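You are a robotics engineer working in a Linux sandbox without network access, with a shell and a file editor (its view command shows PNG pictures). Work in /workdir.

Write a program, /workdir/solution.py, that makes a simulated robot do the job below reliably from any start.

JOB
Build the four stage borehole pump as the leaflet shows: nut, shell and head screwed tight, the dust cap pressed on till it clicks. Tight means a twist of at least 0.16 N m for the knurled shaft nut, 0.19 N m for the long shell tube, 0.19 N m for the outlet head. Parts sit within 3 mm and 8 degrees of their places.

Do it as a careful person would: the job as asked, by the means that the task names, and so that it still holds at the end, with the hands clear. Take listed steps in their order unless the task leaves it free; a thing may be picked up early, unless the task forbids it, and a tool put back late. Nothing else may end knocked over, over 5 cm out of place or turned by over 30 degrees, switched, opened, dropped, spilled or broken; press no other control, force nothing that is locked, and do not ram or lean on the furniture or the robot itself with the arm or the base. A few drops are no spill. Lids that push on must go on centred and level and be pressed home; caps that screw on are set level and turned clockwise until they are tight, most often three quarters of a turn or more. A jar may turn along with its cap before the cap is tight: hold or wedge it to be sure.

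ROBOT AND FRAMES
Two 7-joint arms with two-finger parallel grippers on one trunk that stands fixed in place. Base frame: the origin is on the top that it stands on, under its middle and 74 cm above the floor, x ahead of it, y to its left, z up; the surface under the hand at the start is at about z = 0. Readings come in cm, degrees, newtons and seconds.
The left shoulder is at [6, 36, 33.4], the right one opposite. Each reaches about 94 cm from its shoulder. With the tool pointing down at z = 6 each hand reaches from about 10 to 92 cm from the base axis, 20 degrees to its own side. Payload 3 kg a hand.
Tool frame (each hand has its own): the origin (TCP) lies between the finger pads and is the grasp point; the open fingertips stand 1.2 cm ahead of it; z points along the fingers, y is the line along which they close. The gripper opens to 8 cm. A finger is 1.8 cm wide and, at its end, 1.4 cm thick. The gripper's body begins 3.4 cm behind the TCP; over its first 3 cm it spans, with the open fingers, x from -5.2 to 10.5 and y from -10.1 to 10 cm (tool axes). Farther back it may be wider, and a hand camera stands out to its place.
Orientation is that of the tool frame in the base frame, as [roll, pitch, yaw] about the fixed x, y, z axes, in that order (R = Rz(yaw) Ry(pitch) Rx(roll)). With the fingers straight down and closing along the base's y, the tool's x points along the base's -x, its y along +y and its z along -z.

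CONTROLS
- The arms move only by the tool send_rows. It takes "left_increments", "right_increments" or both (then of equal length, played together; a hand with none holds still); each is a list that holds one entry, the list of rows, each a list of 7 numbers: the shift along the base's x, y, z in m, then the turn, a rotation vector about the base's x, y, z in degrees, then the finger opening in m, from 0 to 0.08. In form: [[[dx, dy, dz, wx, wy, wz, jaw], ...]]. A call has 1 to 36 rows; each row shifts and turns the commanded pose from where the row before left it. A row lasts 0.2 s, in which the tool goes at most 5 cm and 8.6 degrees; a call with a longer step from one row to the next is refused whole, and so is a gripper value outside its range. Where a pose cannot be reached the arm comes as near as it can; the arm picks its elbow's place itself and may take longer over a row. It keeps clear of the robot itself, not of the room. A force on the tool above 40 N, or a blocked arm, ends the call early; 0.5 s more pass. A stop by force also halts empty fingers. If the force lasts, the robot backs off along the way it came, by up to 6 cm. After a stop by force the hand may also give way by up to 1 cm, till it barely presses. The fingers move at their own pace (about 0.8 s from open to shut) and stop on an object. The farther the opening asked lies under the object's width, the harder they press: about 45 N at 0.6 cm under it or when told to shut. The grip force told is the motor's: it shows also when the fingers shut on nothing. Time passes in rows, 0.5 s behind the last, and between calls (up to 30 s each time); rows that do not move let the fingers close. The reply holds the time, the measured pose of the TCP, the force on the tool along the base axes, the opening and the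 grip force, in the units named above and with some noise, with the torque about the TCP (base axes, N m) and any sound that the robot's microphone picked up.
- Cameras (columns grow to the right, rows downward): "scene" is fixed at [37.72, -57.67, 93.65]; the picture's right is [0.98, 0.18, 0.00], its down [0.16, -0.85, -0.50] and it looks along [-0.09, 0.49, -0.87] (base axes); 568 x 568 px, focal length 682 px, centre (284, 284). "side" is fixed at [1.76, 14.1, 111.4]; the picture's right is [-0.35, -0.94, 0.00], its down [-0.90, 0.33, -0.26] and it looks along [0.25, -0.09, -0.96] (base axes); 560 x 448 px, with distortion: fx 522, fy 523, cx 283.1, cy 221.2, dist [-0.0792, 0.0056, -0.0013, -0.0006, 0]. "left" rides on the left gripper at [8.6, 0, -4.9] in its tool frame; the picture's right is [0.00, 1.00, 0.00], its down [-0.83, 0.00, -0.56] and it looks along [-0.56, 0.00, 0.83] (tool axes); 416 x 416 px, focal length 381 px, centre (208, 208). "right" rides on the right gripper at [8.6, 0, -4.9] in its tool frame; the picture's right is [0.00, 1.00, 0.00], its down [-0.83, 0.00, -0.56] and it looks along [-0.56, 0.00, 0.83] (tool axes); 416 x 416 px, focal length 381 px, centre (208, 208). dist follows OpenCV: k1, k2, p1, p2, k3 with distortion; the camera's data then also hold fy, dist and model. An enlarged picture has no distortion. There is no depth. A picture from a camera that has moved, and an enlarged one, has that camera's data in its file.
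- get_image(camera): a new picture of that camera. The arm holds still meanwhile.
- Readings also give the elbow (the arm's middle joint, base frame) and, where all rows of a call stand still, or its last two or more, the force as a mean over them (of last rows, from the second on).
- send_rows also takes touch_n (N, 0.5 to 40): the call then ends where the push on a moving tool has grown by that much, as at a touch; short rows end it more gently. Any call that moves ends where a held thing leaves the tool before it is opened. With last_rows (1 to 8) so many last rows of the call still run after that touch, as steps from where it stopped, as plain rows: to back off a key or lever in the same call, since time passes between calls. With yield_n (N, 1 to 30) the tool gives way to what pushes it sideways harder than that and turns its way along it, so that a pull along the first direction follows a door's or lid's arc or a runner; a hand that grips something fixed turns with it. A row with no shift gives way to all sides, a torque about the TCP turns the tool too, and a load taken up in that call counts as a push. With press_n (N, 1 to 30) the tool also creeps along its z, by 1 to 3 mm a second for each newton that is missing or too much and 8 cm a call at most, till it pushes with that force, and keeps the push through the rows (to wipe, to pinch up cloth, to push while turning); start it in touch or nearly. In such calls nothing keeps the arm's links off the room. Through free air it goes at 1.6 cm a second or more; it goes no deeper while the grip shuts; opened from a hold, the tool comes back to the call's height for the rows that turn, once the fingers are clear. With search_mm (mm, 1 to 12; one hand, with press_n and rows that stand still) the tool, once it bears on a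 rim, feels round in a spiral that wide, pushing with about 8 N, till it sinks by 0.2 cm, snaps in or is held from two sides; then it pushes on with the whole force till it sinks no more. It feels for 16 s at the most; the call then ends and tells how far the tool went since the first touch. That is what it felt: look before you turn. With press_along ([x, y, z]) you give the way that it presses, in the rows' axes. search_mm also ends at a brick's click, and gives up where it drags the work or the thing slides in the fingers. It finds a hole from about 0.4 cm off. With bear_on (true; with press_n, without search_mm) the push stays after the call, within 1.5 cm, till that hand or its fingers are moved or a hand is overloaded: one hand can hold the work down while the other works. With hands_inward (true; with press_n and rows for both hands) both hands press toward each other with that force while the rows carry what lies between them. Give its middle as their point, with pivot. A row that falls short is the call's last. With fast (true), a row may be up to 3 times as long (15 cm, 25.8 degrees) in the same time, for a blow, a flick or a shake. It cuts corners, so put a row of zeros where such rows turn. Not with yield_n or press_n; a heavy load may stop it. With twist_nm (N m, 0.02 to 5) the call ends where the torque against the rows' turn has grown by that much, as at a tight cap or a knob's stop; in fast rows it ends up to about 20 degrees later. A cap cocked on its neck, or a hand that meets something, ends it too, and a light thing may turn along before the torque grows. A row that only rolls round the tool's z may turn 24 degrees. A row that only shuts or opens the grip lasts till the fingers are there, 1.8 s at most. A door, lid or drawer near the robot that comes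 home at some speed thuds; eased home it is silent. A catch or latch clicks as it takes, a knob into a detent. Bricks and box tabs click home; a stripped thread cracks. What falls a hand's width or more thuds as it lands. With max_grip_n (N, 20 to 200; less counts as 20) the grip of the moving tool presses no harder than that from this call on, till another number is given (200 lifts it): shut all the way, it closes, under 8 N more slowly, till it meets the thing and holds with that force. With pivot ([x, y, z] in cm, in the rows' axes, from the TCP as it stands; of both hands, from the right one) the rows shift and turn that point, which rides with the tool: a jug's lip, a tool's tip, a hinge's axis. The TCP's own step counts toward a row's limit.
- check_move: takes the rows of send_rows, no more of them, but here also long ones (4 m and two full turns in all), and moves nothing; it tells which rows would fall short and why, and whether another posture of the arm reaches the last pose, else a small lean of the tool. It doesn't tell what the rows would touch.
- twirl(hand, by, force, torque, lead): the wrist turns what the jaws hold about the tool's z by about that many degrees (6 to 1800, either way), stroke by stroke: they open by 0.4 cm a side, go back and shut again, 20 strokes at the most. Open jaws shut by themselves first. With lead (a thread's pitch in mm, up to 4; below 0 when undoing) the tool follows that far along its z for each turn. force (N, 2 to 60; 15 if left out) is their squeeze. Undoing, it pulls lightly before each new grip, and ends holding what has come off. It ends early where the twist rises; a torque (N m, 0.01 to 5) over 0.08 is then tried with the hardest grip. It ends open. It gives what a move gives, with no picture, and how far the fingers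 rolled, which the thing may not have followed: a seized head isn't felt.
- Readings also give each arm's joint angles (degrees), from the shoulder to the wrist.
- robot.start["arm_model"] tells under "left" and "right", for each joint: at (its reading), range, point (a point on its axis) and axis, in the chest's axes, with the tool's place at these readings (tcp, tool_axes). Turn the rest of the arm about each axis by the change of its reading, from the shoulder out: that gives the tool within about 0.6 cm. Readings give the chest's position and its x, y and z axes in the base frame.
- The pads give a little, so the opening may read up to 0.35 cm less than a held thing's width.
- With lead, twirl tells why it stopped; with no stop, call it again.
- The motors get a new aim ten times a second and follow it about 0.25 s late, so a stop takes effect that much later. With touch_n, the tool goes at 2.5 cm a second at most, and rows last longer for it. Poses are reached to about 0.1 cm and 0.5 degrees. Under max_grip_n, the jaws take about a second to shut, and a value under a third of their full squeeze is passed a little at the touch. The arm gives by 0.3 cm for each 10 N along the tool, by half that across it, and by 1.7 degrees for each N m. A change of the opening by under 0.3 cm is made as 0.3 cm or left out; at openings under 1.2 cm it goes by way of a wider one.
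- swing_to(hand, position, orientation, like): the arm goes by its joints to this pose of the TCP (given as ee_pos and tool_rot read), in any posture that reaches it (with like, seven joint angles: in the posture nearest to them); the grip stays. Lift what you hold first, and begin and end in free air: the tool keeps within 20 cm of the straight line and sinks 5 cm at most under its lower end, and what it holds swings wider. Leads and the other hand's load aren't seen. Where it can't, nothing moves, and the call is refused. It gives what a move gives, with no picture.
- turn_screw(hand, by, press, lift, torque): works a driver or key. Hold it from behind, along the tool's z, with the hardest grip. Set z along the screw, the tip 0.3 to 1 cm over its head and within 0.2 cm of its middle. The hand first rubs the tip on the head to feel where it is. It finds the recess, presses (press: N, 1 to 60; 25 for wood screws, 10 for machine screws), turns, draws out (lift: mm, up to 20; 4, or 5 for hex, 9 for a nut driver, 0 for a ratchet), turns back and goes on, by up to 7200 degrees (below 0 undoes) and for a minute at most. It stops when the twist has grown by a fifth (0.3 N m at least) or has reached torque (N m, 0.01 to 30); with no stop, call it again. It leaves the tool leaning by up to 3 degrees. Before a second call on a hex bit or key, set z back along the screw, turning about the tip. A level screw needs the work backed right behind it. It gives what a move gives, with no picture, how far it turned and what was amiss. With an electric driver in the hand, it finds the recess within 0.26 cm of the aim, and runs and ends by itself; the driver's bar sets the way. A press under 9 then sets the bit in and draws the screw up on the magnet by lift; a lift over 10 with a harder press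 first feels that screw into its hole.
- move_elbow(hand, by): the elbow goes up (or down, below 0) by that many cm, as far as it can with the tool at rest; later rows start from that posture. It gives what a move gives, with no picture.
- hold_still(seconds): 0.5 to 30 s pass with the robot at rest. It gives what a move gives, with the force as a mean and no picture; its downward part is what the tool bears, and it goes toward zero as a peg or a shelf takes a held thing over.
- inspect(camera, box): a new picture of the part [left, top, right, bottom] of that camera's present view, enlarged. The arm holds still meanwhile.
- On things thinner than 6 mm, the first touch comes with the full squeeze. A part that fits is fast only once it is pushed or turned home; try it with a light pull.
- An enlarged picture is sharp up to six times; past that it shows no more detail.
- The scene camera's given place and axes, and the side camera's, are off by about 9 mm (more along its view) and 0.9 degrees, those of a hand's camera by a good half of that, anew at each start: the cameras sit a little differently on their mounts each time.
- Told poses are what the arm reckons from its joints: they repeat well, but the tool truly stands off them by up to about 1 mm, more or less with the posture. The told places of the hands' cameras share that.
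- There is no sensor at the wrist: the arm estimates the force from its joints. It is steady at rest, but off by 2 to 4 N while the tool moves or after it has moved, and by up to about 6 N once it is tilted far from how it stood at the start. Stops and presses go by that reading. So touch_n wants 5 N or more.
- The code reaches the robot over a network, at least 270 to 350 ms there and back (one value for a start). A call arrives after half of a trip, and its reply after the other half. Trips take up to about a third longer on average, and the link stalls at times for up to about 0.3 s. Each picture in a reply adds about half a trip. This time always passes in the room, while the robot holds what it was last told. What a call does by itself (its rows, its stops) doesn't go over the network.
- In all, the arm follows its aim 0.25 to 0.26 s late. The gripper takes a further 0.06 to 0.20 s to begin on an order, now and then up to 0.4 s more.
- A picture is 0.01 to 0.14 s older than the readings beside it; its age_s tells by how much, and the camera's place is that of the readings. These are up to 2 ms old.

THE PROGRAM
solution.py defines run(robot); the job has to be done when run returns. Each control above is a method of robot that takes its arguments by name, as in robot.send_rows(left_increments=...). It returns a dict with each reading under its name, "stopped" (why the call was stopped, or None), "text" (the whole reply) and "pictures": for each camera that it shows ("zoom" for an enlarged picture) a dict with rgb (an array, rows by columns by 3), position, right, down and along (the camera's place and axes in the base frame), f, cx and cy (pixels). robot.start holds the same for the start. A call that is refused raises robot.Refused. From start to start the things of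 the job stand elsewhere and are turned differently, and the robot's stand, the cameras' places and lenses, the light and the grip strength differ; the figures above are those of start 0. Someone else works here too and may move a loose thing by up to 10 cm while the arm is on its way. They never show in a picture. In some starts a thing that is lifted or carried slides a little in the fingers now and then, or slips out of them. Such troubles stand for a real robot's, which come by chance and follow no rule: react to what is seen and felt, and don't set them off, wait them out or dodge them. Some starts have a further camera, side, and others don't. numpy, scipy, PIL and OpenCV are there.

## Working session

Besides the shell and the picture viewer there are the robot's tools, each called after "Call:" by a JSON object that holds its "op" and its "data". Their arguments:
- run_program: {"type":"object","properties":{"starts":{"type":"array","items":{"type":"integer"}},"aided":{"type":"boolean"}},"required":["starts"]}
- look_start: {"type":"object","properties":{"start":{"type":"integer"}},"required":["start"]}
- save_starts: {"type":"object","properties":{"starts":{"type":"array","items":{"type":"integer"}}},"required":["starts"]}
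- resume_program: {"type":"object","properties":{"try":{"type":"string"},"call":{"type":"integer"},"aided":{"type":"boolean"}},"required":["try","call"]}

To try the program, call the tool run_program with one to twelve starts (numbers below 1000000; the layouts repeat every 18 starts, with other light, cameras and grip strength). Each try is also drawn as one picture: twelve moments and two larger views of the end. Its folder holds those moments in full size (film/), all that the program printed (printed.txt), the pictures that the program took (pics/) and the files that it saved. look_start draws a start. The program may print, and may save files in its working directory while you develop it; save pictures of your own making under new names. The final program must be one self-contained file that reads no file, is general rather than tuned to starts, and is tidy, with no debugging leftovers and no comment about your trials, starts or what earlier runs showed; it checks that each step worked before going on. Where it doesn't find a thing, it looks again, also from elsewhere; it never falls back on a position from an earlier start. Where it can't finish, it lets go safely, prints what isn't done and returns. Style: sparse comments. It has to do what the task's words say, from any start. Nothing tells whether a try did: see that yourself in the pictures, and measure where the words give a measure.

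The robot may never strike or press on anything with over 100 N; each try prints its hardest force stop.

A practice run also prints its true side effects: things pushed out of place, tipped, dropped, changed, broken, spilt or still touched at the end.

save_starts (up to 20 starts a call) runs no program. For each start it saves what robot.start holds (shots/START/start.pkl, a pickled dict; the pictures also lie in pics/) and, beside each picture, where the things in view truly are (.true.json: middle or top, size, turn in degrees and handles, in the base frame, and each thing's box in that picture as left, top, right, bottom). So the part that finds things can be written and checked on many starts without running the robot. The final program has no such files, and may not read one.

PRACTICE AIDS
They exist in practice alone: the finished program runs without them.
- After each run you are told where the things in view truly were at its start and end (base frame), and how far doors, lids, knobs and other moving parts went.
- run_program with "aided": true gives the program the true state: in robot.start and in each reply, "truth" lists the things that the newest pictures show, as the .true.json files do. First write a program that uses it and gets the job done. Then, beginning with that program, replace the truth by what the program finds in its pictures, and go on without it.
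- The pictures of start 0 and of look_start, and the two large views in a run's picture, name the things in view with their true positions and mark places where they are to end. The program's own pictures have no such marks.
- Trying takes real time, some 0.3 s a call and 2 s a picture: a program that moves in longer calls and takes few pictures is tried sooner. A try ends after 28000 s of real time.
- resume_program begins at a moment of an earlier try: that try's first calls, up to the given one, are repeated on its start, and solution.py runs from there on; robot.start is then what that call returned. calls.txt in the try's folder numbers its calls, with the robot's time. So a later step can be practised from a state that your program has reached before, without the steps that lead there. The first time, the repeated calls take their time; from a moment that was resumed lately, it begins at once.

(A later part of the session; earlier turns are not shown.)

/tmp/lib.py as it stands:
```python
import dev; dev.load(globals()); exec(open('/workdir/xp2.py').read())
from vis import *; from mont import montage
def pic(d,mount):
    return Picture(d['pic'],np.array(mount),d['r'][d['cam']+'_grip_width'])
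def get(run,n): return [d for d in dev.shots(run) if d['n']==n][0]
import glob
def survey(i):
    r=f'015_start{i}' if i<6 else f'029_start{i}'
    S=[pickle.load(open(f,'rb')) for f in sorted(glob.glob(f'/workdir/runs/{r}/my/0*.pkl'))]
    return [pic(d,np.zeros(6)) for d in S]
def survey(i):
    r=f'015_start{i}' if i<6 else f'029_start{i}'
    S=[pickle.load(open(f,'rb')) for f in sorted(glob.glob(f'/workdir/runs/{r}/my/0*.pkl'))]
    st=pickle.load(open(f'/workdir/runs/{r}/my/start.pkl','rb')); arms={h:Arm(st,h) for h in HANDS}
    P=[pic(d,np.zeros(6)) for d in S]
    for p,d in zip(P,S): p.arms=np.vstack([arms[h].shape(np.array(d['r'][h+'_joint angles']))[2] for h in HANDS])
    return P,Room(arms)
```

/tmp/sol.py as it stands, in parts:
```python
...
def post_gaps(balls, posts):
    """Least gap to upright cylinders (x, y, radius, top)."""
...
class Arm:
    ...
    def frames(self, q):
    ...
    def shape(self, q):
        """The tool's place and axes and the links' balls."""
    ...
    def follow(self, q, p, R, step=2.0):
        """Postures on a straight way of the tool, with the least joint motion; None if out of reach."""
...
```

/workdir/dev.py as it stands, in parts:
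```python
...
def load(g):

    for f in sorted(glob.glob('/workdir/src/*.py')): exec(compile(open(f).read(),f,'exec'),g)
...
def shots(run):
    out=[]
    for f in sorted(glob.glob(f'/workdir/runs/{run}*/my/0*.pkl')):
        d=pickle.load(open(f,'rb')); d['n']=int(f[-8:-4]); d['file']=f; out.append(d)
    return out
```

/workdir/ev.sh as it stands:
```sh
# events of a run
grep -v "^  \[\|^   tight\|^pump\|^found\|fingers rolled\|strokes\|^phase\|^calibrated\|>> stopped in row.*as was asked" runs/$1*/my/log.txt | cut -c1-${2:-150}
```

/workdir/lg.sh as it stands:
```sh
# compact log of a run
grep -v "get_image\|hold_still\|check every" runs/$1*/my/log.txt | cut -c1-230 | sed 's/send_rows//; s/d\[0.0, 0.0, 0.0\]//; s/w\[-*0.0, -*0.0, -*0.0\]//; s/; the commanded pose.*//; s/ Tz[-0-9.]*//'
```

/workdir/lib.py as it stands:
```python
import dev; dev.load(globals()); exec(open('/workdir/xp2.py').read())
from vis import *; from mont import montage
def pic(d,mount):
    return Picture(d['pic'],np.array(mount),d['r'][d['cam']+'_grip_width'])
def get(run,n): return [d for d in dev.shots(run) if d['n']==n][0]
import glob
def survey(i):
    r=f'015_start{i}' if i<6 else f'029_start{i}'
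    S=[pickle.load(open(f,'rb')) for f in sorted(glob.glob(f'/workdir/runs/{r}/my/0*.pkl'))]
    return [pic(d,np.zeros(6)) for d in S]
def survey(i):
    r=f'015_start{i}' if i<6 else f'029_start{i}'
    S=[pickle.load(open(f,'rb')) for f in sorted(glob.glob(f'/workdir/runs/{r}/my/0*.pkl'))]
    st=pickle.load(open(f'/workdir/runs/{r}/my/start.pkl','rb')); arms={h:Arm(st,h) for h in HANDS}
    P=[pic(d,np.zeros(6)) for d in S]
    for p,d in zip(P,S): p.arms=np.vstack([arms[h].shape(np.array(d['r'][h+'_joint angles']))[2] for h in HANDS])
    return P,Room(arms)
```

```bash
cd /workdir && sh ev.sh 038_start45 170 | sed 's/np.float[0-9]*//g' | tail -60; sh lg.sh 038_start43 | tail -22; cat src/b_arm.py
```

```text
located diffuser [ 37.99 -20.08   0.56] [-0.01 -0.08  0.06] 0.72
      >> stopped in row 5 (right hand): the held thing left the tool; the commanded pose is now the measured one
amiss: lost
   poses [(11.3, 0.68, 0), (11.3, 0.68, 0), (11.3, 0.68, 0), (11.3, 0.68, 0), (11.3, 0.68, 0), (9.9, 0.63, 1), (9.9, 0.63, 1)]
studied diffuser [ 36.38 -20.64   0.53] tilt 0 to 36 low 0.02 0.68 [True, True]
    TRUE diffuser plate [36.4, -20.5, 0.5] -174.0 0 [0.0, 1.0]
== diffuser [ 36.4 -20.6   0. ] 0 0.31 left 290 0 [ 61.  35.   0. 106.  -0.  39.  -8.]
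located diffuser [ 36.34 -20.51   0.62] [-0.04  0.12  0.11] 0.72
in hand diffuser [-0.    0.02 -0.09  0.11  0.28 -0.01] 0.6
sunk diffuser goal 14.0 at 13.94 False
measured diffuser [ 0.02  0.09 -0.  ] 0.3 0.71
    TRUE diffuser plate [38.5, 4.1, 13.1] -165.0 0 [12.6, 13.6]
## state 455 bowl t=909.8 real=761 cpu=127
== bowl [19.2 28.3  0. ] 0 1.82 right 120 -20 [ 49.  35.  27. 117.   1.  17. -51.]
located bowl [19.1  28.24  0.79] [-0.06 -0.08 -0.01] 0.67
in hand bowl [-0.08  0.01 -0.04  0.13  0.04  0.  ] 0.74
sunk bowl goal 13.75 at 13.69 False
measured bowl [ 0.04  0.08 -0.02] 0.4 0.63
    TRUE stage bowl [38.6, 4.1, 14.1] 5.0 0 [13.3, 15.0]
## state 484 impeller t=966.6 real=798 cpu=133
== impeller [ 21.6 -20.9   0. ] 0 0.96 left 110 20 [  80.   23.   -5.  136.   -0.    1. -174.]
located impeller [ 21.64 -20.83   0.96] [0.02 0.1  0.06] 0.61
in hand impeller [ 0.04  0.01 -0.15  0.03  0.46 -0.47] 0.59
    TRUE stage impeller [38.4, 4.0, 21.1] -91.0 0 [20.2, 22.0]
sunk impeller goal 14.8 at 14.85 False
measured impeller [-0.05 -0.04  0.05] 0.6 0.59
    TRUE stage impeller [38.5, 4.0, 14.8] -91.0 0 [13.9, 15.7]
## state 512 diffuser t=1023.0 real=836 cpu=140
== aside
== nut [40.1 14.2 -0. ] 0 2.54 right 150 32 [100.  41. -37. 112. -13.  40. -70.]
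located nut [40.21 14.12  0.61] [ 0.1  -0.1   0.01] 0.83
in hand nut [ 0.17 -0.   -0.1  -0.01 -0.04 -0.01] 0.6
in hand nut [ 0.03  0.01  0.    0.08 -0.34 -0.  ] 0.6
set down nut [ 38. -20.   0.] tilt 0 miss 0.0
== aside
== valve [50.  -5.7  0. ] 0 0.32 right 20 0 [ 35.  17.  -1. 131.   0.  32.  14.]
located valve [49.92 -5.75  2.1 ] [-0.04 -0.    0.01] 0.57
in hand valve [-0.12  0.05 -0.02 -0.28  0.14  0.01] 0.56
  REFUSED swing_to it found no way there; nothing moved {'position': [26.1, -21.2, 9.3], 'orientation': [-179.7, 0.1, -80.0], 'like': [103.7, 26.4, -81.7, 160.2, -118.4, 
  REFUSED swing_to it found no way there; nothing moved {'position': [30.1, -28.1, 9.3], 'orientation': [-179.7, 0.1, -80.0], 'like': [83.3, 24.7, -79.3, 158.8, -121.3, -
  REFUSED swing_to it found no way there; nothing moved {'position': [31.9, -29.9, 9.4], 'orientation': [179.0, -5.3, -66.6], 'like': [83.0, 28.2, -78.1, 154.5, -128.0, -
  REFUSED swing_to it found no way there; nothing moved {'position': [20.8, -15.8, 5.0], 'orientation': [179.8, -8.6, -52.1], 'like': [114.7, 32.5, -66.4, 156.5, -117.4, 
  REFUSED swing_to it found no way there; nothing moved {'position': [42.8, -18.4, 9.3], 'orientation': [-163.8, -15.0, -42.6], 'like': [57.2, 15.0, -39.5, 144.3, -122.8,
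  REFUSED swing_to it found no way there; nothing moved {'position': [25.7, -24.6, 2.3], 'orientation': [171.8, -7.9, -59.8], 'like': [82.5, 36.5, -56.8, 155.3, -116.5, -
  REFUSED swing_to it found no way there; nothing moved {'position': [31.5, -30.3, 3.5], 'orientation': [174.5, -17.2, -59.5], 'like': [81.3, 39.5, -64.2, 152.8, -121.7, 
      >> stopped (right hand): the held thing left the tool; the commanded pose is now the measured one
amiss: slipped out
strays valve [((0.27), [47.3, -33.9, 2.1], 0)]
   poses [(3.8, 0.48, 100), (3.8, 0.48, 100), (3.3, 0.45, 100), (-0.9, 0.19, 20), (-0.9, 0.19, 20), (-1.3, 0.17, 20), (-2.4, 0.13, 27)]
studied valve [ 46.71 -35.24   0.99] tilt 100 to -126 low -0.0 0.48 [True, True]
    TRUE check valve [46.7, -35.1, 1.0] 57.0 101 [-0.6, 2.6]
== aside
== bearing [39.2 -6.9 -0. ] 0 0.21 right 50 0 [ 40.  10.   1. 149.  -0.  22.  -8.]
located bearing [39.17 -6.92  0.73] [-0.01 -0.07  0.03] 0.7
in hand bearing [-0.03  0.    0.01 -0.07  0.4   0.  ] 0.7
in hand bearing [ 0.04  0.02 -0.02  0.1  -0.36 -0.  ] 0.67
set down bearing [ 34. -32.   0.] tilt 0 miss 0.0
Stopped: no way to take the diffuser.
Not fitted: diffuser, bearing, nut, tube, head, valve, cap.
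## end 599 real=988 cpu=186
  [22] 39.0 swing_to l dq 1  -> [44.95, 41.46, 37.34] [179.9, -29.0, 150.1] F[0.8, -1.8, -1.2] w8.01 0.0
  [25] 43.5  l n8 d[-21.85, 0.55, -0.0] w[-0.0, -0.0, 30.0] j8.0  -> [23.09, 42.03, 37.29] [-179.7, -29.1, 179.9] F[1.2, -0.2, 1.4] w8.01 0.1
  [28] 55.2 swing_to l dq 2  -> [37.95, 11.91, 21.68] [180.0, 0.2, -127.1] F[-0.7, 0.8, 1.2] w8.01 0.1
  [30] inspect left 
  [31] 60.2 swing_to l dq 1  -> [37.94, 11.97, 34.17] [180.0, -24.9, 143.1] F[1.6, -0.7, -0.9] w8.01 0.0
  [33] inspect left 
  [34] 65.2 swing_to l dq 1  -> [37.96, 11.9, 21.66] [-179.9, 0.0, 53.0] F[0.5, -1.3, 2.0] w8.01 0.0
  [36] inspect left 
  [37] 72.4 swing_to l dq 3  -> [32.49, 20.34, 21.17] [-180.0, 21.8, 123.0] F[-0.4, -1.6, 0.2] w8.01 0.1
  [39] inspect left 
phase 0 [0.52 0.51 0.48 0.43 0.38 0.35 0.33 0.32 0.32 0.32 0.32 0.33 0.33 0.33 0.34 0.36 0.39 0.42 0.46 0.5 ]
calibrated left [38.48 13.96  0.01 -0.15  1.36  0.02 -0.23  0.18 -0.62  1.  ] 0.5518808802372205
  [40] 80.8 swing_to l dq 0  -> [42.0, 35.99, 26.02] [179.8, 0.0, 179.8] F[1.6, -0.6, 0.8] w8.01 0.1
  [41] 83.0 swing_to l dq 0  -> [44.61, 36.04, 58.05] [177.7, 6.5, 159.9] F[0.7, -0.7, -1.0] w8.01 0.1
  [42] 87.1 swing_to r dq 6  -> [43.37, 0.19, 25.95] [179.9, 0.3, 154.1] F[-1.5, -0.4, -1.7] w8.01 0.2
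  [43] 88.8 swing_to r dq 2  -> [37.93, 11.93, 21.69] [-179.9, 0.1, 146.6] F[0.1, 1.2, -0.8] w8.01 0.1
  [45] inspect right 
Stopped: the right hand cannot get to [38. 12. 34.].
  [46] 94.3 swing_to r dq 1  -> [39.36, -49.46, 39.99] [179.8, 0.1, 158.0] F[-0.6, 0.0, 0.9] w8.01 0.0
  [47] 96.0 swing_to r dq 0  -> [36.12, -61.28, 41.51] [180.0, -0.3, 140.1] F[-0.9, 0.2, -1.4] w8.01 0.1
Not fitted: sleeve, bowl, impeller, diffuser, bowl, impeller, diffuser, bowl, impeller, diffuser, bowl, impeller, diffuser, bearing, nut, tube, head, valve, cap.
## end 47 real=64 cpu=13
# ---------------------------------------------------------------- arms and obstacles

JOINT_AXES = np.array([[0, 0, 1], [0, 1, 0], [0, 0, 1], [0, 1, 0], [1, 0, 0], [0, 1, 0], [0, 0, -1]], float)
JOINT_STEPS = np.array([[0, 0, 0], [0, 0, 0], [0, 0, 31.6], [8.25, 0, 0], [38.4, 0, 8.25], [0, 0, 0], [8.8, 0, 0]])
SQUARE = np.array([0, 0, 0, 90, 0, 90, 0.0])
WRIST_TO_TCP, STRAIGHT_ELBOW = 20.7, 26.8
# Balls that cover the links in the square posture: link, offset from its joint, radius.
LINK_BALLS = np.array([
    [0, 0, -7, 0, 6], [0, 0, -2, -1, 6.3], [0, 0, -3, -7, 6], [0, 0, 0, -13, 6],
    [1, 0, 7, 0, 6], [1, 0, 2, 1, 6.3], [1, 0, 3, 7, 6], [1, 0, 0, 13, 6], [1, 0, 0, 18, 6],
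    [2, 0, 0, -9, 6], [2, 4, 2, -4, 5.8], [2, 8, 5.5, 0, 5.6], [3, 0, -5.5, 0, 5.6], [3, 0, 0, 0, 5.8],
    [3, 4, -2, 4.5, 5.8], [3, 9.5, 0, 8, 6], [4, -23, 0, 0, 6], [4, -18, 4, 0, 5.2], [4, -13, 8, 0, 4.2],
    [4, -7, 9, 0, 4.2], [4, 0, 7.5, 0, 5.4], [5, 0, 0, 0, 5.6], [5, 4.5, 0, 0, 5.4], [5, 8.8, 0, 4.5, 5.4],
    [5, 8.8, 0, -1, 5], [6, 0, 0, -6.5, 5]])
HAND_BALLS = np.array(
    [[0, y, z, 2.3] for y in np.linspace(-8.2, 8.2, 7) for z in (-5.3, -8.8)]
    + [[0, -7, -12.8, 2.6], [0, 7, -12.8, 2.6], [-3.5, 0, -5.9, 2.25], [9.4, 0, -6.0, 2.2], [6.8, 0, -7.5, 1.2],
       [4.4, 0, -8.6, 1.4]])


def hand_balls(opening, load=None):
    """Balls in the tool frame that cover the hand, its fingers and what it holds."""
    fingers = [[x, side * (opening / 2 + y), z, r] for side in (-1, 1)
               for x, y, z, r in ((-0.3, 0.7, 0.45, 0.8), (0.3, 0.7, 0.45, 0.8), (0, 1.1, -0.9, 1.2), (0, 1.6, -2.4, 1.3))]
    return np.vstack([HAND_BALLS, fingers] + ([load] if load is not None else []))


def ball_gaps(a, b):
    """Least gap between the balls a (..., n, 4) and b (m, 4), for each ball of a."""
    squares = dot(a[..., :3], a[..., :3])[..., None] + dot(b[:, :3], b[:, :3]) - 2 * a[..., :3] @ b[:, :3].T
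    return (np.sqrt(np.maximum(squares, 0)) - b[:, 3]).min(-1) - a[..., 3]


def box_gaps(balls, low, high):
    outside = np.maximum(np.subtract(low, balls[..., :3]), balls[..., :3] - high)
    return np.linalg.norm(np.maximum(outside, 0), axis=-1) + np.minimum(outside.max(-1), 0) - balls[..., 3]


def post_gaps(balls, posts):
    """Least gap to upright cylinders (x, y, radius, top)."""
    posts = np.asarray(posts, float)
    side = np.hypot(balls[..., 0, None] - posts[:, 0], balls[..., 1, None] - posts[:, 1]) - posts[:, 2]
    over = balls[..., 2, None] - posts[:, 3]
    gaps = np.hypot(np.maximum(side, 0), np.maximum(over, 0)) + np.minimum(np.maximum(side, over), 0)
    return gaps.min(-1) - balls[..., 3]


def placed(balls, p, R):
    """Tool frame balls at tool poses p (..., 3), R (..., 3, 3)."""
    centres = p[..., None, :] + balls[:, :3] @ np.swapaxes(R, -1, -2)
    return np.concatenate([centres, np.broadcast_to(balls[:, 3:], centres.shape[:-1] + (1,))], -1)


class Arm:
    def __init__(self, start, hand):
        model = start['arm_model'][hand]
        self.shoulder = np.add(model['point'][0], start['chest position'])
        self.low, self.high = np.array(model['range']).T
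        mirror = np.sign(model['axis'][0][2])
        self.signs = np.array([mirror, 1, mirror, 1, mirror, 1, mirror])

    def frames(self, q):
        angles = np.radians(np.asarray(q) * self.signs - SQUARE)
        R = np.broadcast_to(np.eye(3), angles.shape[:-1] + (3, 3))
        p = self.shoulder
        points, turns = [], []
        for i, axis in enumerate(JOINT_AXES):
            K = np.cross(np.eye(3), axis)
            a = angles[..., i, None, None]
            p = p + R @ JOINT_STEPS[i]
            R = R @ (np.eye(3) + np.sin(a) * K + (1 - np.cos(a)) * (K @ K))
            points.append(p)
            turns.append(R)
        return np.stack(points, -2), np.stack(turns, -3)

    def shape(self, q):
        """The tool's place and axes and the links' balls."""
        points, turns = self.frames(q)
        link = LINK_BALLS[:, 0].astype(int)
        centres = points[..., link, :] + dot(turns[..., link, :, :], LINK_BALLS[:, None, 1:4])
        balls = np.concatenate([centres, np.broadcast_to(LINK_BALLS[:, 4:], centres.shape[:-1] + (1,))], -1)
        R = turns[..., 6, :, :] * [-1, 1, -1]
        return points[..., 6, :] + WRIST_TO_TCP * R[..., 2], R, balls

    def slack(self, q):
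        return np.minimum(q - self.low, self.high - q).min(-1)

    def postures(self, p, R, step=4.0):
        """All postures that reach a pose, sampled along the last joint."""
        q7 = np.radians(np.tile(np.arange(-210, 210, step), 2))[:, None]
        branch = np.repeat([1, -1], len(q7) // 2)
        offset = -np.cos(q7) * R[:, 0] + np.sin(q7) * R[:, 1]
        axis6 = np.sin(q7) * R[:, 0] + np.cos(q7) * R[:, 1]
        wrist = p - WRIST_TO_TCP * R[:, 2] - 8.8 * offset - self.shoulder
        upper, fore = np.hypot(31.6, 8.25), np.hypot(38.4, 8.25)
        with np.errstate(invalid='ignore'):
            q4 = np.arccos((dot(wrist, wrist) - upper ** 2 - fore ** 2) / (2 * upper * fore))
            q4 += np.arctan2(8.25, 31.6) + np.arctan2(8.25, 38.4)
            c, s = np.cos(q4)[:, None], np.sin(q4)[:, None]
            along, across = 38.4 + 31.6 * c + 8.25 * s, 8.25 + 31.6 * s - 8.25 * c
            a, b = dot(wrist, offset), wrist @ R[:, 2]
            phi = np.arctan2(b, a) + branch * np.arccos(along[:, 0] / np.hypot(a, b))
            f = np.cos(phi)[:, None] * offset + np.sin(phi)[:, None] * R[:, 2]
            n = (wrist - along * f) / across
            u, m = c * f + s * n, s * f - c * n
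            q1, q2 = np.arctan2(u[:, 1], u[:, 0]), np.arccos(u[:, 2])
        axis2 = np.stack([-np.sin(q1), np.cos(q1), 0 * q1], -1)
        axis4 = np.cross(u, m)
        q3 = np.arctan2(dot(np.cross(axis2, axis4), u), dot(axis2, axis4))
        q5 = np.arctan2(dot(np.cross(axis4, axis6), f), dot(axis4, axis6))
        q = np.degrees(np.stack([q1, q2, q3, q4, q5, np.pi / 2 - phi, q7[:, 0]], -1))
        q = np.vstack([q, q * [1, -1, 1, 1, 1, 1, 1] + [180, 0, 180, 0, 0, 0, 0]])
        q[:, :6] = wrap(q[:, :6])
        q *= self.signs
        return q[self.slack(q) > 3]

    def follow(self, q, p, R, step=2.0):
        """Postures on a straight way of the tool, with the least joint motion; None if out of reach."""
        p0, R0, _ = self.shape(q)
        swing = rotvec(R @ R0.T)
        count = int(max(np.linalg.norm(p - p0) / step, np.linalg.norm(swing) / (4 * step))) + 1
        way = [np.array(q, float)]
        for t in np.linspace(0, 1, count + 1)[1:]:
            q = way[-1]
            for _ in range(4):
                points, turns = self.frames(q)
                tool = turns[6] * [-1, 1, -1]
                tcp = points[6] + WRIST_TO_TCP * tool[:, 2]
                axes = dot(turns, JOINT_AXES[:, None]) * self.signs[:, None]
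                J = np.hstack([np.cross(axes, tcp - points), 30 * axes]).T
                miss = np.r_[p0 + t * (p - p0) - tcp, 30 * np.radians(rotvec(turn(t * swing) @ R0 @ tool.T))]
                q = q + np.degrees(J.T @ np.linalg.solve(J @ J.T + 0.3 * np.eye(6), miss))
                if np.linalg.norm(miss) < 0.5:
                    break
            if np.linalg.norm(miss) > 0.5 or self.slack(q) < 1.5 or q[3] < STRAIGHT_ELBOW + 4:
                return None
            way.append(q)
        return np.array(way)
```

```bash
cd /workdir && grep -l "leant" runs/*/my/log.txt; for r in 038_start47 038_start50; do sh lg.sh $r | grep -B7 -A1 "amiss: blocked"; done; for r in 038_start36; do sh lg.sh $r | grep -B4 -A1 "amiss: barred" | cut -c1-330; done; grep -m3 -A3 "check " runs/038_start36/my/log.txt | cut -c1-250 | head -5
cat > /tmp/t.py <<'EOF'
exec(open('/tmp/lib.py').read())
np.set_printoptions(precision=1,suppress=True,linewidth=150)
run='038_start44'
st=pickle.load(open(f'runs/{run}/my/start.pkl','rb')); arm=Arm(st,'left')
d=get(run,367); q=np.array(d['r']['left_joint angles']); print(q,arm.shoulder)
p,R,_=arm.shape(q)
w=arm.follow(q,np.array([49.2,7.28,2.3]),R); q=w[-1]
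P,T=arm.frames(q); _,_,links=arm.shape(q)
tip=np.array([38.5,4,18.2])
print('q',q,'tip in link4 frame',(tip-P[4])@T[4],'up',T[4][2])
print(post_gaps(links,[(38.5,4,0.5,18.2),(38.5,4,2.5,15.7)])[14:])
EOF
python3 - < /tmp/t.py
```

```text
runs/038_start36/my/log.txt
runs/038_start44/my/log.txt
runs/038_start47/my/log.txt
  [456] inspect left diffuser
located diffuser [  9.39 -16.24   0.54] [-0.01  0.14  0.04] 0.65
  [458] 867.0  l n7 d[-0.8, -1.92, -6.09]  j6.7 {'touch_n': 9} -> [9.64, -16.11, 3.18] [179.7, 20.0, 70.2] F[-1.6, -0.2, 1.7] w6.75 0.1
      >> the left forearm leant on something, up to 18 N
  [459] 868.5  l n4 d[0.0, 0.0, -1.5]  j6.7 {'touch_n': 9} -> [9.93, -16.28, 2.64] [179.4, 20.2, 70.4] F[-1.5, 0.2, 1.9] w6.75 0.1
      >> the left forearm leant on something, up to 31 N
      >> stopped in row 4 (left hand): the arm was blocked (forearm on the robot's body)
amiss: blocked
  [460] 870.0  l n3 d[0.26, 2.06, 6.61]  j6.7  -> [10.22, -14.22, 9.26] [179.4, 20.2, 70.4] F[-0.8, 0.8, 1.9] w6.75 0.1
  [327] 640.3  l n1   j6.7  -> [41.78, -4.04, 23.43] [-180.0, 7.7, 30.2] F[-0.1, -2.3, 0.1] w6.77 0.0
  [328] 644.2 swing_to l dq 2  -> [47.9, 9.43, 9.45] [-179.9, 0.0, 159.9] F[-0.1, 0.5, -0.4] w6.77 0.1
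  [330] inspect left diffuser
located diffuser [47.95  9.42  0.58] [ 0.01 -0.03  0.08] 0.7
  [332] 650.1  l n7 d[0.03, -0.02, -6.43]  j6.7 {'touch_n': 9} -> [47.92, 9.47, 2.99] [-179.9, 0.0, 159.9] F[0.2, 0.6, -0.9] w6.77 0.0
  [333] 652.0  l n4 d[0.0, 0.0, -1.5]  j6.7 {'touch_n': 9} -> [47.98, 9.38, 2.02] [179.9, 0.3, 159.7] F[-0.4, -0.7, -1.0] w6.77 0.0
      >> stopped in row 4 (left hand): the force on the tool changed by as much as was asked
amiss: blocked
  [334] 653.5  l n3 d[-0.04, 0.07, 7.38]  j6.7  -> [47.84, 9.57, 9.49] [-180.0, 0.4, 159.7] F[1.5, -0.8, -0.6] w6.77 0.2
  [397] 750.7  r n4 d[-3.48, 2.92, -10.91]  j6.7  -> [21.72, 33.97, 8.97] [179.7, 27.0, -39.9] F[-3.2, 0.1, -0.8] w6.69 0.0
  [399] inspect right diffuser
located diffuser [19.4  35.93  0.52] [ 0.01 -0.04  0.02] 0.61
  [400] check right hand would fall short: row 1 (row 1: the arm would meet the robot's body; short by 1.2 cm and 0.0 degrees; another posture of the arm reaches the last pose)
amiss: barred
== aside
--
  [428] 817.0  r n4 d[-4.55, 5.42, -9.07]  j6.7  -> [22.57, 32.06, 7.77] [179.6, -45.0, 130.3] F[-3.3, -0.7, -1.6] w6.69 0.0
  [430] inspect right diffuser
located diffuser [19.41 35.92  0.56] [ 0.01 -0.01  0.03] 0.51
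  [431] check right hand would fall short: row 1, 2 (row 1: the arm would meet the robot's body; short by 1.9 cm and 0.0 degrees; no clear posture reaches the last pose from here; it does with the tool turned by [-
amiss: barred
== diffuser [19.4 35.9  0.1] 0 3.97 left 30 45 [-13.   3.  -3. 165.  12.  57.   3.]
  [59] check every row is in reach
  [60] 131.5 send_rows r n7 d[-1.86, -2.18, -5.82] w[-0.0, 0.0, 0.0] j7.2 {'touch_n': 9} -> [25.87, 21.17, 4.42] [-179.9, -45.1, -130.2] F[-0.4, -0.5, 0.6] Tz0.07 w7.18 0.0
  [61] 132.9 send_rows r n3 d[0.0, -0.0, -1.5] w[0.0, -0.0, -0.0] j7.2 {'touch_n': 9} -> [25.91, 21.21, 2.87] [-179.9, -45.1, -130.2] F[0.2, -0.7, -0.2] Tz0.09 w7.18 0.1
  [62] 134.9 send_rows r n1 d[0.0, 0.0, 0.0] w[0.0, 0.0, 0.0] j0.0 {'max_grip_n': 200} -> [25.91, 21.22, 2.88] [-179.9, -45.1, -130.2] F[0.0, -0.7, -0.1] Tz0.09 w5.24 23.0
--
[ 32.8  19.2   0.7 133.8  -0.3  27.1  13.6] [ 6.  36.  33.4]
q [ 33.   29.9   0.5 131.3  -0.5  18.9  13.8] tip in link4 frame [ 5.1 -8.7  0.1] up [-0.9 -0.   0.3]
[34.3 28.9 23.2 20.9 20.1 16.8 10.2  4.1  4.5  8.8  5.8  3.8]
```

```bash
cd /workdir && ls runs/038_start44/film | head -20; cat > /tmp/t.py <<'EOF'
exec(open('/tmp/lib.py').read())
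import json
run='038_start44'
st=pickle.load(open(f'runs/{run}/my/start.pkl','rb'))
ims=[]
for cam in st['pictures']:
    if cam not in('scene','side'): continue
    c=st['pictures'][cam]; im=cv2.resize(c['rgb'],None,fx=1.6,fy=1.6).copy()
    for h in HANDS:
        arm=Arm(st,h); L=arm.shape(np.array(st[h+'_joint angles']))[2]
        for i,b in enumerate(L):
            s=(b[:3]-c['position'])@np.column_stack([c['right'],c['down'],c['along']])
            if s[2]>5: cv2.circle(im,(int(1.6*(c['cx']+c['f']*s[0]/s[2])),int(1.6*(c['cy']+c['f']*s[1]/s[2]))),int(1.6*c['f']*b[3]/s[2]),(255,0,0) if 16<=i<=20 else (0,200,0),1)
    ims.append(cv2.resize(im,(800,int(800*im.shape[0]/im.shape[1]))))
H=max(i.shape[0] for i in ims)
cv2.imwrite('v/a.png',np.hstack([np.pad(i,((0,H-i.shape[0]),(0,0),(0,0))) for i in ims])[...,::-1])
EOF
python3 - < /tmp/t.py; grep -B3 -A2 leant runs/038_start36/my/log.txt | cut -c1-220
```

```text
00_0s.png
01_55s.png
02_87s.png
03_167s.png
04_273s.png
05_429s.png
06_599s.png
07_826s.png
08_1020s.png
09_1256s.png
10_1469s.png
11_1738s.png
in hand tube [-0.01  0.    0.03 -0.13 -6.48  0.02] 0.69
set down tube [42. 36.  0.] tilt 0 miss 0.0
  [679] 1582.0 send_rows l n4 d[0.03, -0.0, -3.79] w[0.0, 6.5, 0.0] j0.0 {'touch_n': 9} -> [42.04, 36.01, 14.65] [3.4, -85.4, -3.3] F[-4.1, -0.4, -4.5] Tz0.39 w5.32 23.1
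      >> the left forearm leant on something, up to 11 N
      >> stopped in row 4 (left hand): the arm was blocked; the commanded pose is now the measured one
  [680] 1585.9 send_rows l n17 d[0.03, -0.02, -3.33] w[-0.3, 2.6, -0.1] j0.0 {'touch_n': 6} -> [42.07, 36.03, 11.92] [-0.6, -83.6, 0.7] F[-4.2, 2.0, -4.3] Tz0.53 w5.32 23.6
      >> the left forearm leant on something, up to 18 N
      >> stopped in row 15 (left hand): the force on the tool changed by as much as was asked; the commanded pose now lies on the row's line, as far along as the tool got
  [681] 1587.1 send_rows l n1 d[0.0, 0.0, 0.0] w[0.0, 0.0, 0.0] j7.3  -> [42.07, 36.03, 11.93] [-0.6, -83.6, 0.7] F[-4.3, 2.0, -1.4] Tz0.54 w7.33 0.1
  [682] 1588.1 send_rows l n1 d[0.0, 0.0, 0.7] w[0.0, 0.0, 0.0] j7.3  -> [42.03, 36.02, 12.59] [-0.6, -83.7, 0.7] F[-4.6, 0.7, -1.3] Tz0.49 w7.33 0.0
  [683] 1590.4 send_rows l n3 d[5.95, -0.04, 1.56] w[0.0, 0.0, 0.0] j7.3  -> [44.87, 36.01, 13.93] [-0.6, -83.6, 0.7] F[-3.9, 0.6, 0.3] Tz0.36 w7.33 0.1
      >> the left wrist leant on something, up to 106 N
      >> stopped in row 3 (left hand): the arm was blocked (hand on something outside); the commanded pose is now the measured one
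    tube end [ 0. -0.  1.]
```

View /workdir/v/a.png

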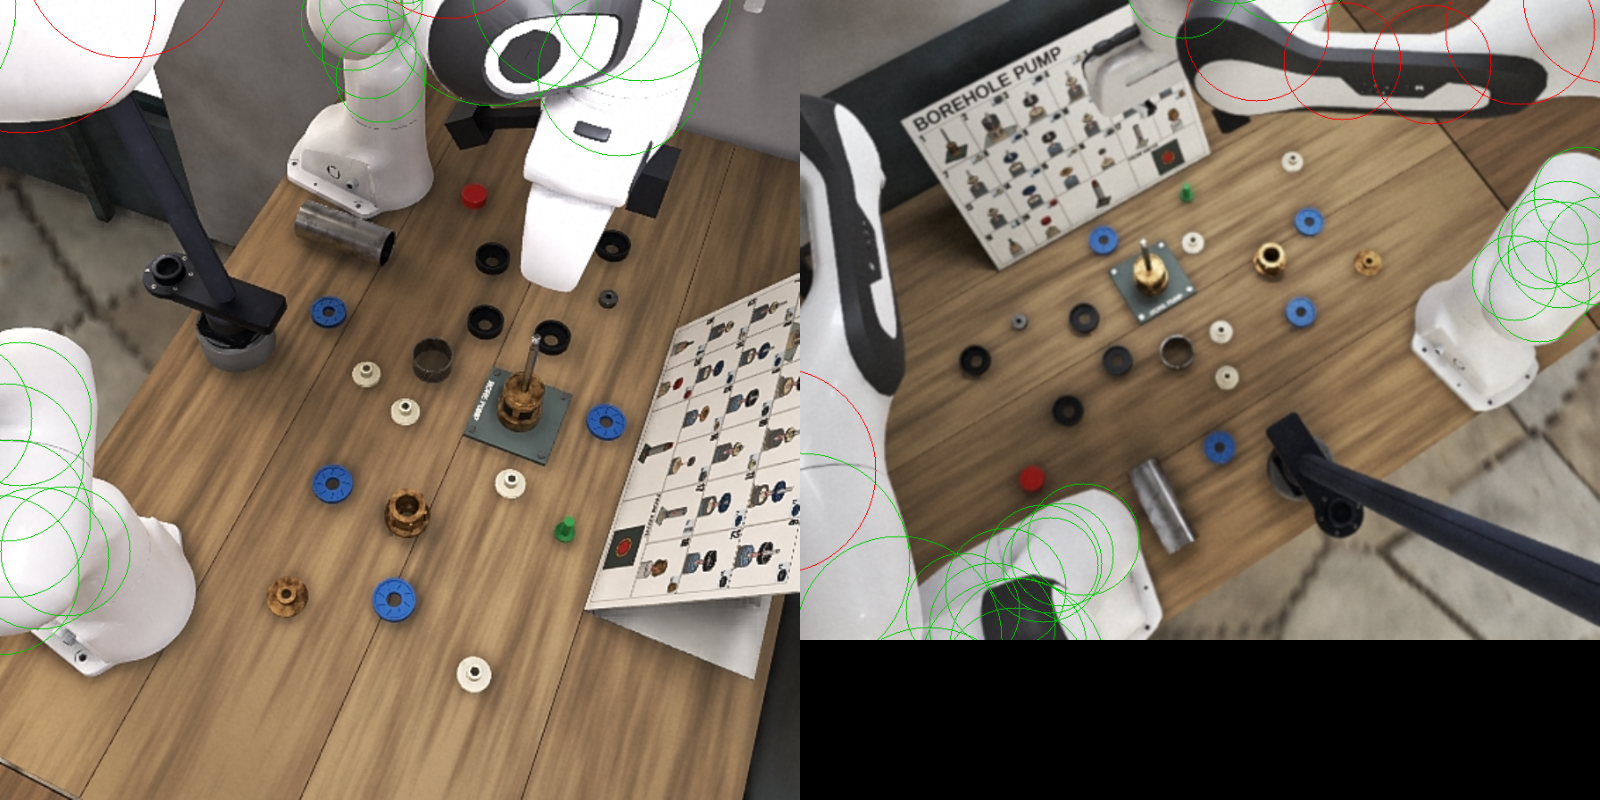

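```bash
cd /workdir && sh lg.sh 038_start36 | awk '/\[66[0-9]\]/,/\[690\]/' | cut -c1-170 | head -50; cat > /tmp/t.py <<'EOF'
exec(open('/tmp/lib.py').read())
np.set_printoptions(precision=1,suppress=True,linewidth=150)
run='038_start36'
st=pickle.load(open(f'runs/{run}/my/start.pkl','rb')); arm=Arm(st,'left')
d=[d for d in dev.shots(run) if d['n']<679][-1]; q=np.array(d['r']['left_joint angles']); print(d['n'],q,arm.shoulder)
R=Rotation.from_euler('xyz',[-0.6,-83.6,0.7],degrees=True).as_matrix()
for p in ([42.07,36.03,11.93],[44.87,36.01,13.93]):
    q=arm.follow(q,np.array(p),R)[-1]; print(q)
    L=arm.shape(q)[2]; print(L[18:]); print('max x',(L[:,0]+L[:,3]).max())
EOF
python3 - < /tmp/t.py; python3 - <<'EOF'
import json,glob
d=json.load(open(glob.glob('/workdir/shots/0/**/*scene*.true.json',recursive=True)[0]))
for t in (d if isinstance(d,list) else d.get('things',d)): 
    if not any(k in t['name'] for k in('bowl','impeller','diffuser')): print({k:v for k,v in t.items() if k!='box'})
EOF
```

```text
  [660] 1551.7  l n3 d[4.2, 0.03, 6.62]  j7.3  -> [51.5, 40.02, 10.42] [179.9, -45.1, 179.8] F[-0.7, 0.8, 0.1] w7.22 0.1
## state 660 tube t=1551.7 real=1220 cpu=144
    tube end [-1.    0.   -0.01]
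== tube [48.7 40.   2.8] 90 2.68 left 360 0 [ -7.  -9.  -1. 172.  -1.  17.  -7.]
  [661] 1552.9  l n1   j7.3  -> [51.49, 40.03, 10.38] [179.9, -45.2, 179.8] F[-0.7, 0.9, 0.1] w7.22 0.0
  [662] 1555.7 swing_to l dq 1  -> [36.64, 40.0, 10.86] [-179.9, 0.0, 179.9] F[0.2, -0.6, 0.4] w7.22 0.1
  [664] inspect left tube
located tube [42.18 39.99  2.73] [ 0.18 -0.01 -0.05] 0.67
  [666] 1561.4  l n7 d[0.17, 0.03, -6.57] w[-0.0, 0.0, -0.2] j7.3 {'touch_n': 9} -> [36.83, 39.99, 4.26] [-179.8, -0.1, 179.9] F[-1.0, -0.3, -0.2] w7.22 0.0
  [667] 1563.0  l n4 d[0.0, -0.0, -1.5]  j7.3 {'touch_n': 9} -> [36.78, 39.97, 2.71] [-179.8, -0.1, 179.9] F[-0.3, 0.9, -0.5] w7.22 0.1
  [668] 1564.0  l n1 d[0.07, 0.05, 0.06] w[0.2, -0.1, -0.1] j7.3  -> [36.94, 40.04, 2.83] [179.8, 0.1, 179.5] F[0.1, 0.7, 1.7] w7.22 0.1
  [669] 1565.0  l n1 d[-0.06, -0.01, -0.04] w[-0.2, 0.1, 0.2] j7.3  -> [36.82, 40.06, 2.71] [179.9, 0.0, 179.5] F[0.1, 0.6, 0.8] w7.22 0.1
  [670] 1566.0  l n1 d[0.04, -0.03, 0.06] w[-0.1, 0.0, 0.2] j7.3  -> [36.94, 40.05, 2.82] [179.9, 0.1, -180.0] F[-2.0, 1.0, 0.2] w7.22 0.1
  [671] 1568.0  l n1   j0.0 {'max_grip_n': 200} -> [36.93, 40.05, 2.81] [179.8, 0.1, 179.9] F[-2.1, 1.1, 0.3] w5.32 23.1
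  [672] 1569.4  l n3 d[0.0, 0.0, 1.5]  j0.0  -> [36.85, 40.0, 4.34] [-179.9, -0.1, 180.0] F[0.4, 0.7, -3.1] w5.32 22.8
  [673] 1571.2  l n5 d[-0.23, -0.04, 6.5]  j0.0  -> [36.63, 39.95, 10.86] [180.0, -0.1, 180.0] F[-0.6, 1.5, -3.7] w5.32 23.2
   tight [ 0.08  0.   -0.06 -0.   -0.27 -0.  ] 0.68 loose [ 0.09  0.   -0.06 -0.01 -0.77 -0.  ] 0.67
in hand tube [ 0.08  0.   -0.06 -0.   -0.27 -0.  ] 0.68
  [676] 1577.5 swing_to l dq 1  -> [42.06, 36.04, 16.95] [15.3, -89.6, -15.3] F[-5.0, 0.6, -3.3] w5.32 23.3
   tight [-0.08 -0.04 -0.01 -0.   -0.23  0.  ] 0.55 loose [-0.01  0.    0.03 -0.13 -6.48  0.02] 0.69
in hand tube [-0.01  0.    0.03 -0.13 -6.48  0.02] 0.69
set down tube [42. 36.  0.] tilt 0 miss 0.0
  [679] 1582.0  l n4 d[0.03, -0.0, -3.79] w[0.0, 6.5, 0.0] j0.0 {'touch_n': 9} -> [42.04, 36.01, 14.65] [3.4, -85.4, -3.3] F[-4.1, -0.4, -4.5] w5.32 23.1
      >> the left forearm leant on something, up to 11 N
      >> stopped in row 4 (left hand): the arm was blocked
  [680] 1585.9  l n17 d[0.03, -0.02, -3.33] w[-0.3, 2.6, -0.1] j0.0 {'touch_n': 6} -> [42.07, 36.03, 11.92] [-0.6, -83.6, 0.7] F[-4.2, 2.0, -4.3] w5.32 23.6
      >> the left forearm leant on something, up to 18 N
      >> stopped in row 15 (left hand): the force on the tool changed by as much as was asked
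  [681] 1587.1  l n1   j7.3  -> [42.07, 36.03, 11.93] [-0.6, -83.6, 0.7] F[-4.3, 2.0, -1.4] w7.33 0.1
  [682] 1588.1  l n1 d[0.0, 0.0, 0.7]  j7.3  -> [42.03, 36.02, 12.59] [-0.6, -83.7, 0.7] F[-4.6, 0.7, -1.3] w7.33 0.0
  [683] 1590.4  l n3 d[5.95, -0.04, 1.56]  j7.3  -> [44.87, 36.01, 13.93] [-0.6, -83.6, 0.7] F[-3.9, 0.6, 0.3] w7.33 0.1
      >> the left wrist leant on something, up to 106 N
      >> stopped in row 3 (left hand): the arm was blocked (hand on something outside)
    tube end [ 0. -0.  1.]
== tube [42. 36.  0.] 0 0.45 left 280 0 [ -0. -20.   0. 162.   0.  38. -80.]
  [684] 1591.8  l n1   j7.3  -> [44.86, 36.0, 13.91] [-0.6, -83.6, 0.7] F[-4.0, 0.6, 0.3] w7.33 0.0
  [685] 1595.1 swing_to l dq 1  -> [41.99, 36.05, 19.98] [179.9, -0.1, 100.1] F[-0.5, 2.1, -0.2] w7.33 0.2
  [687] inspect left tube
located tube [41.82 36.02  6.75] [-0.18  0.02  0.05] 0.68
  [689] 1600.6  l n7 d[-0.18, 0.05, -6.46]  j7.3 {'touch_n': 9} -> [41.81, 36.04, 13.52] [-179.9, -0.2, 100.2] F[-0.2, 1.0, 2.0] w7.33 0.2
  [690] 1602.0  l n3 d[0.0, 0.0, -1.5]  j7.3 {'touch_n': 9} -> [41.82, 36.06, 12.06] [-180.0, -0.2, 100.2] F[-0.9, 0.9, 1.0] w7.33 0.2
678 [ -0.6  42.    0.6 101.3  -0.1 127.3   0.5] [ 6.  36.  33.4]
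[ -0.6  52.1   0.6  95.3  -0.1 129.    0.3]
[[56.6 44.2 29.3  4.2]
 [59.8 45.2 24.2  4.2]
 [63.6 43.6 18.3  5.4]
 [63.6 36.1 18.4  5.6]
 [63.1 36.1 13.9  5.4]
 [67.1 36.1  9.1  5.4]
 [61.6 36.1  9.7  5. ]
 [56.2 36.1 10.3  5. ]]
max x 72.51285354900766
[ -0.6  53.5   0.6  88.6  -0.1 134.3   0.4]
[[58.4 44.2 30.6  4.2]
 [62.1 45.1 25.8  4.2]
 [66.4 43.6 20.3  5.4]
 [66.4 36.1 20.4  5.6]
 [65.9 36.1 15.9  5.4]
 [69.9 36.1 11.1  5.4]
 [64.4 36.  11.7  5. ]
 [59.  36.  12.3  5. ]]
max x 75.31283743962254
{'name': 'strainer sleeve', 'centre': [25.7, 20.9, 1.4], 'size': [5.4, 5.4, 2.8], 'yaw': -80.0, 'tilt': 0, 'foot_top_z': [0.0, 2.8]}
{'name': 'top bearing', 'centre': [14.0, 19.0, 0.7], 'size': [4.7, 4.7, 1.4], 'yaw': 58.0, 'tilt': 0, 'foot_top_z': [0.0, 1.4]}
{'name': 'check valve', 'centre': [32.7, -17.5, 2.1], 'size': [2.4, 2.4, 4.2], 'yaw': -96.0, 'tilt': 0, 'foot_top_z': [0.0, 4.2]}
{'name': 'knurled shaft nut', 'centre': [40.8, -8.4, 0.6], 'size': [2.5, 2.5, 1.2], 'yaw': -108.0, 'tilt': 0, 'foot_top_z': [0.0, 1.2]}
```

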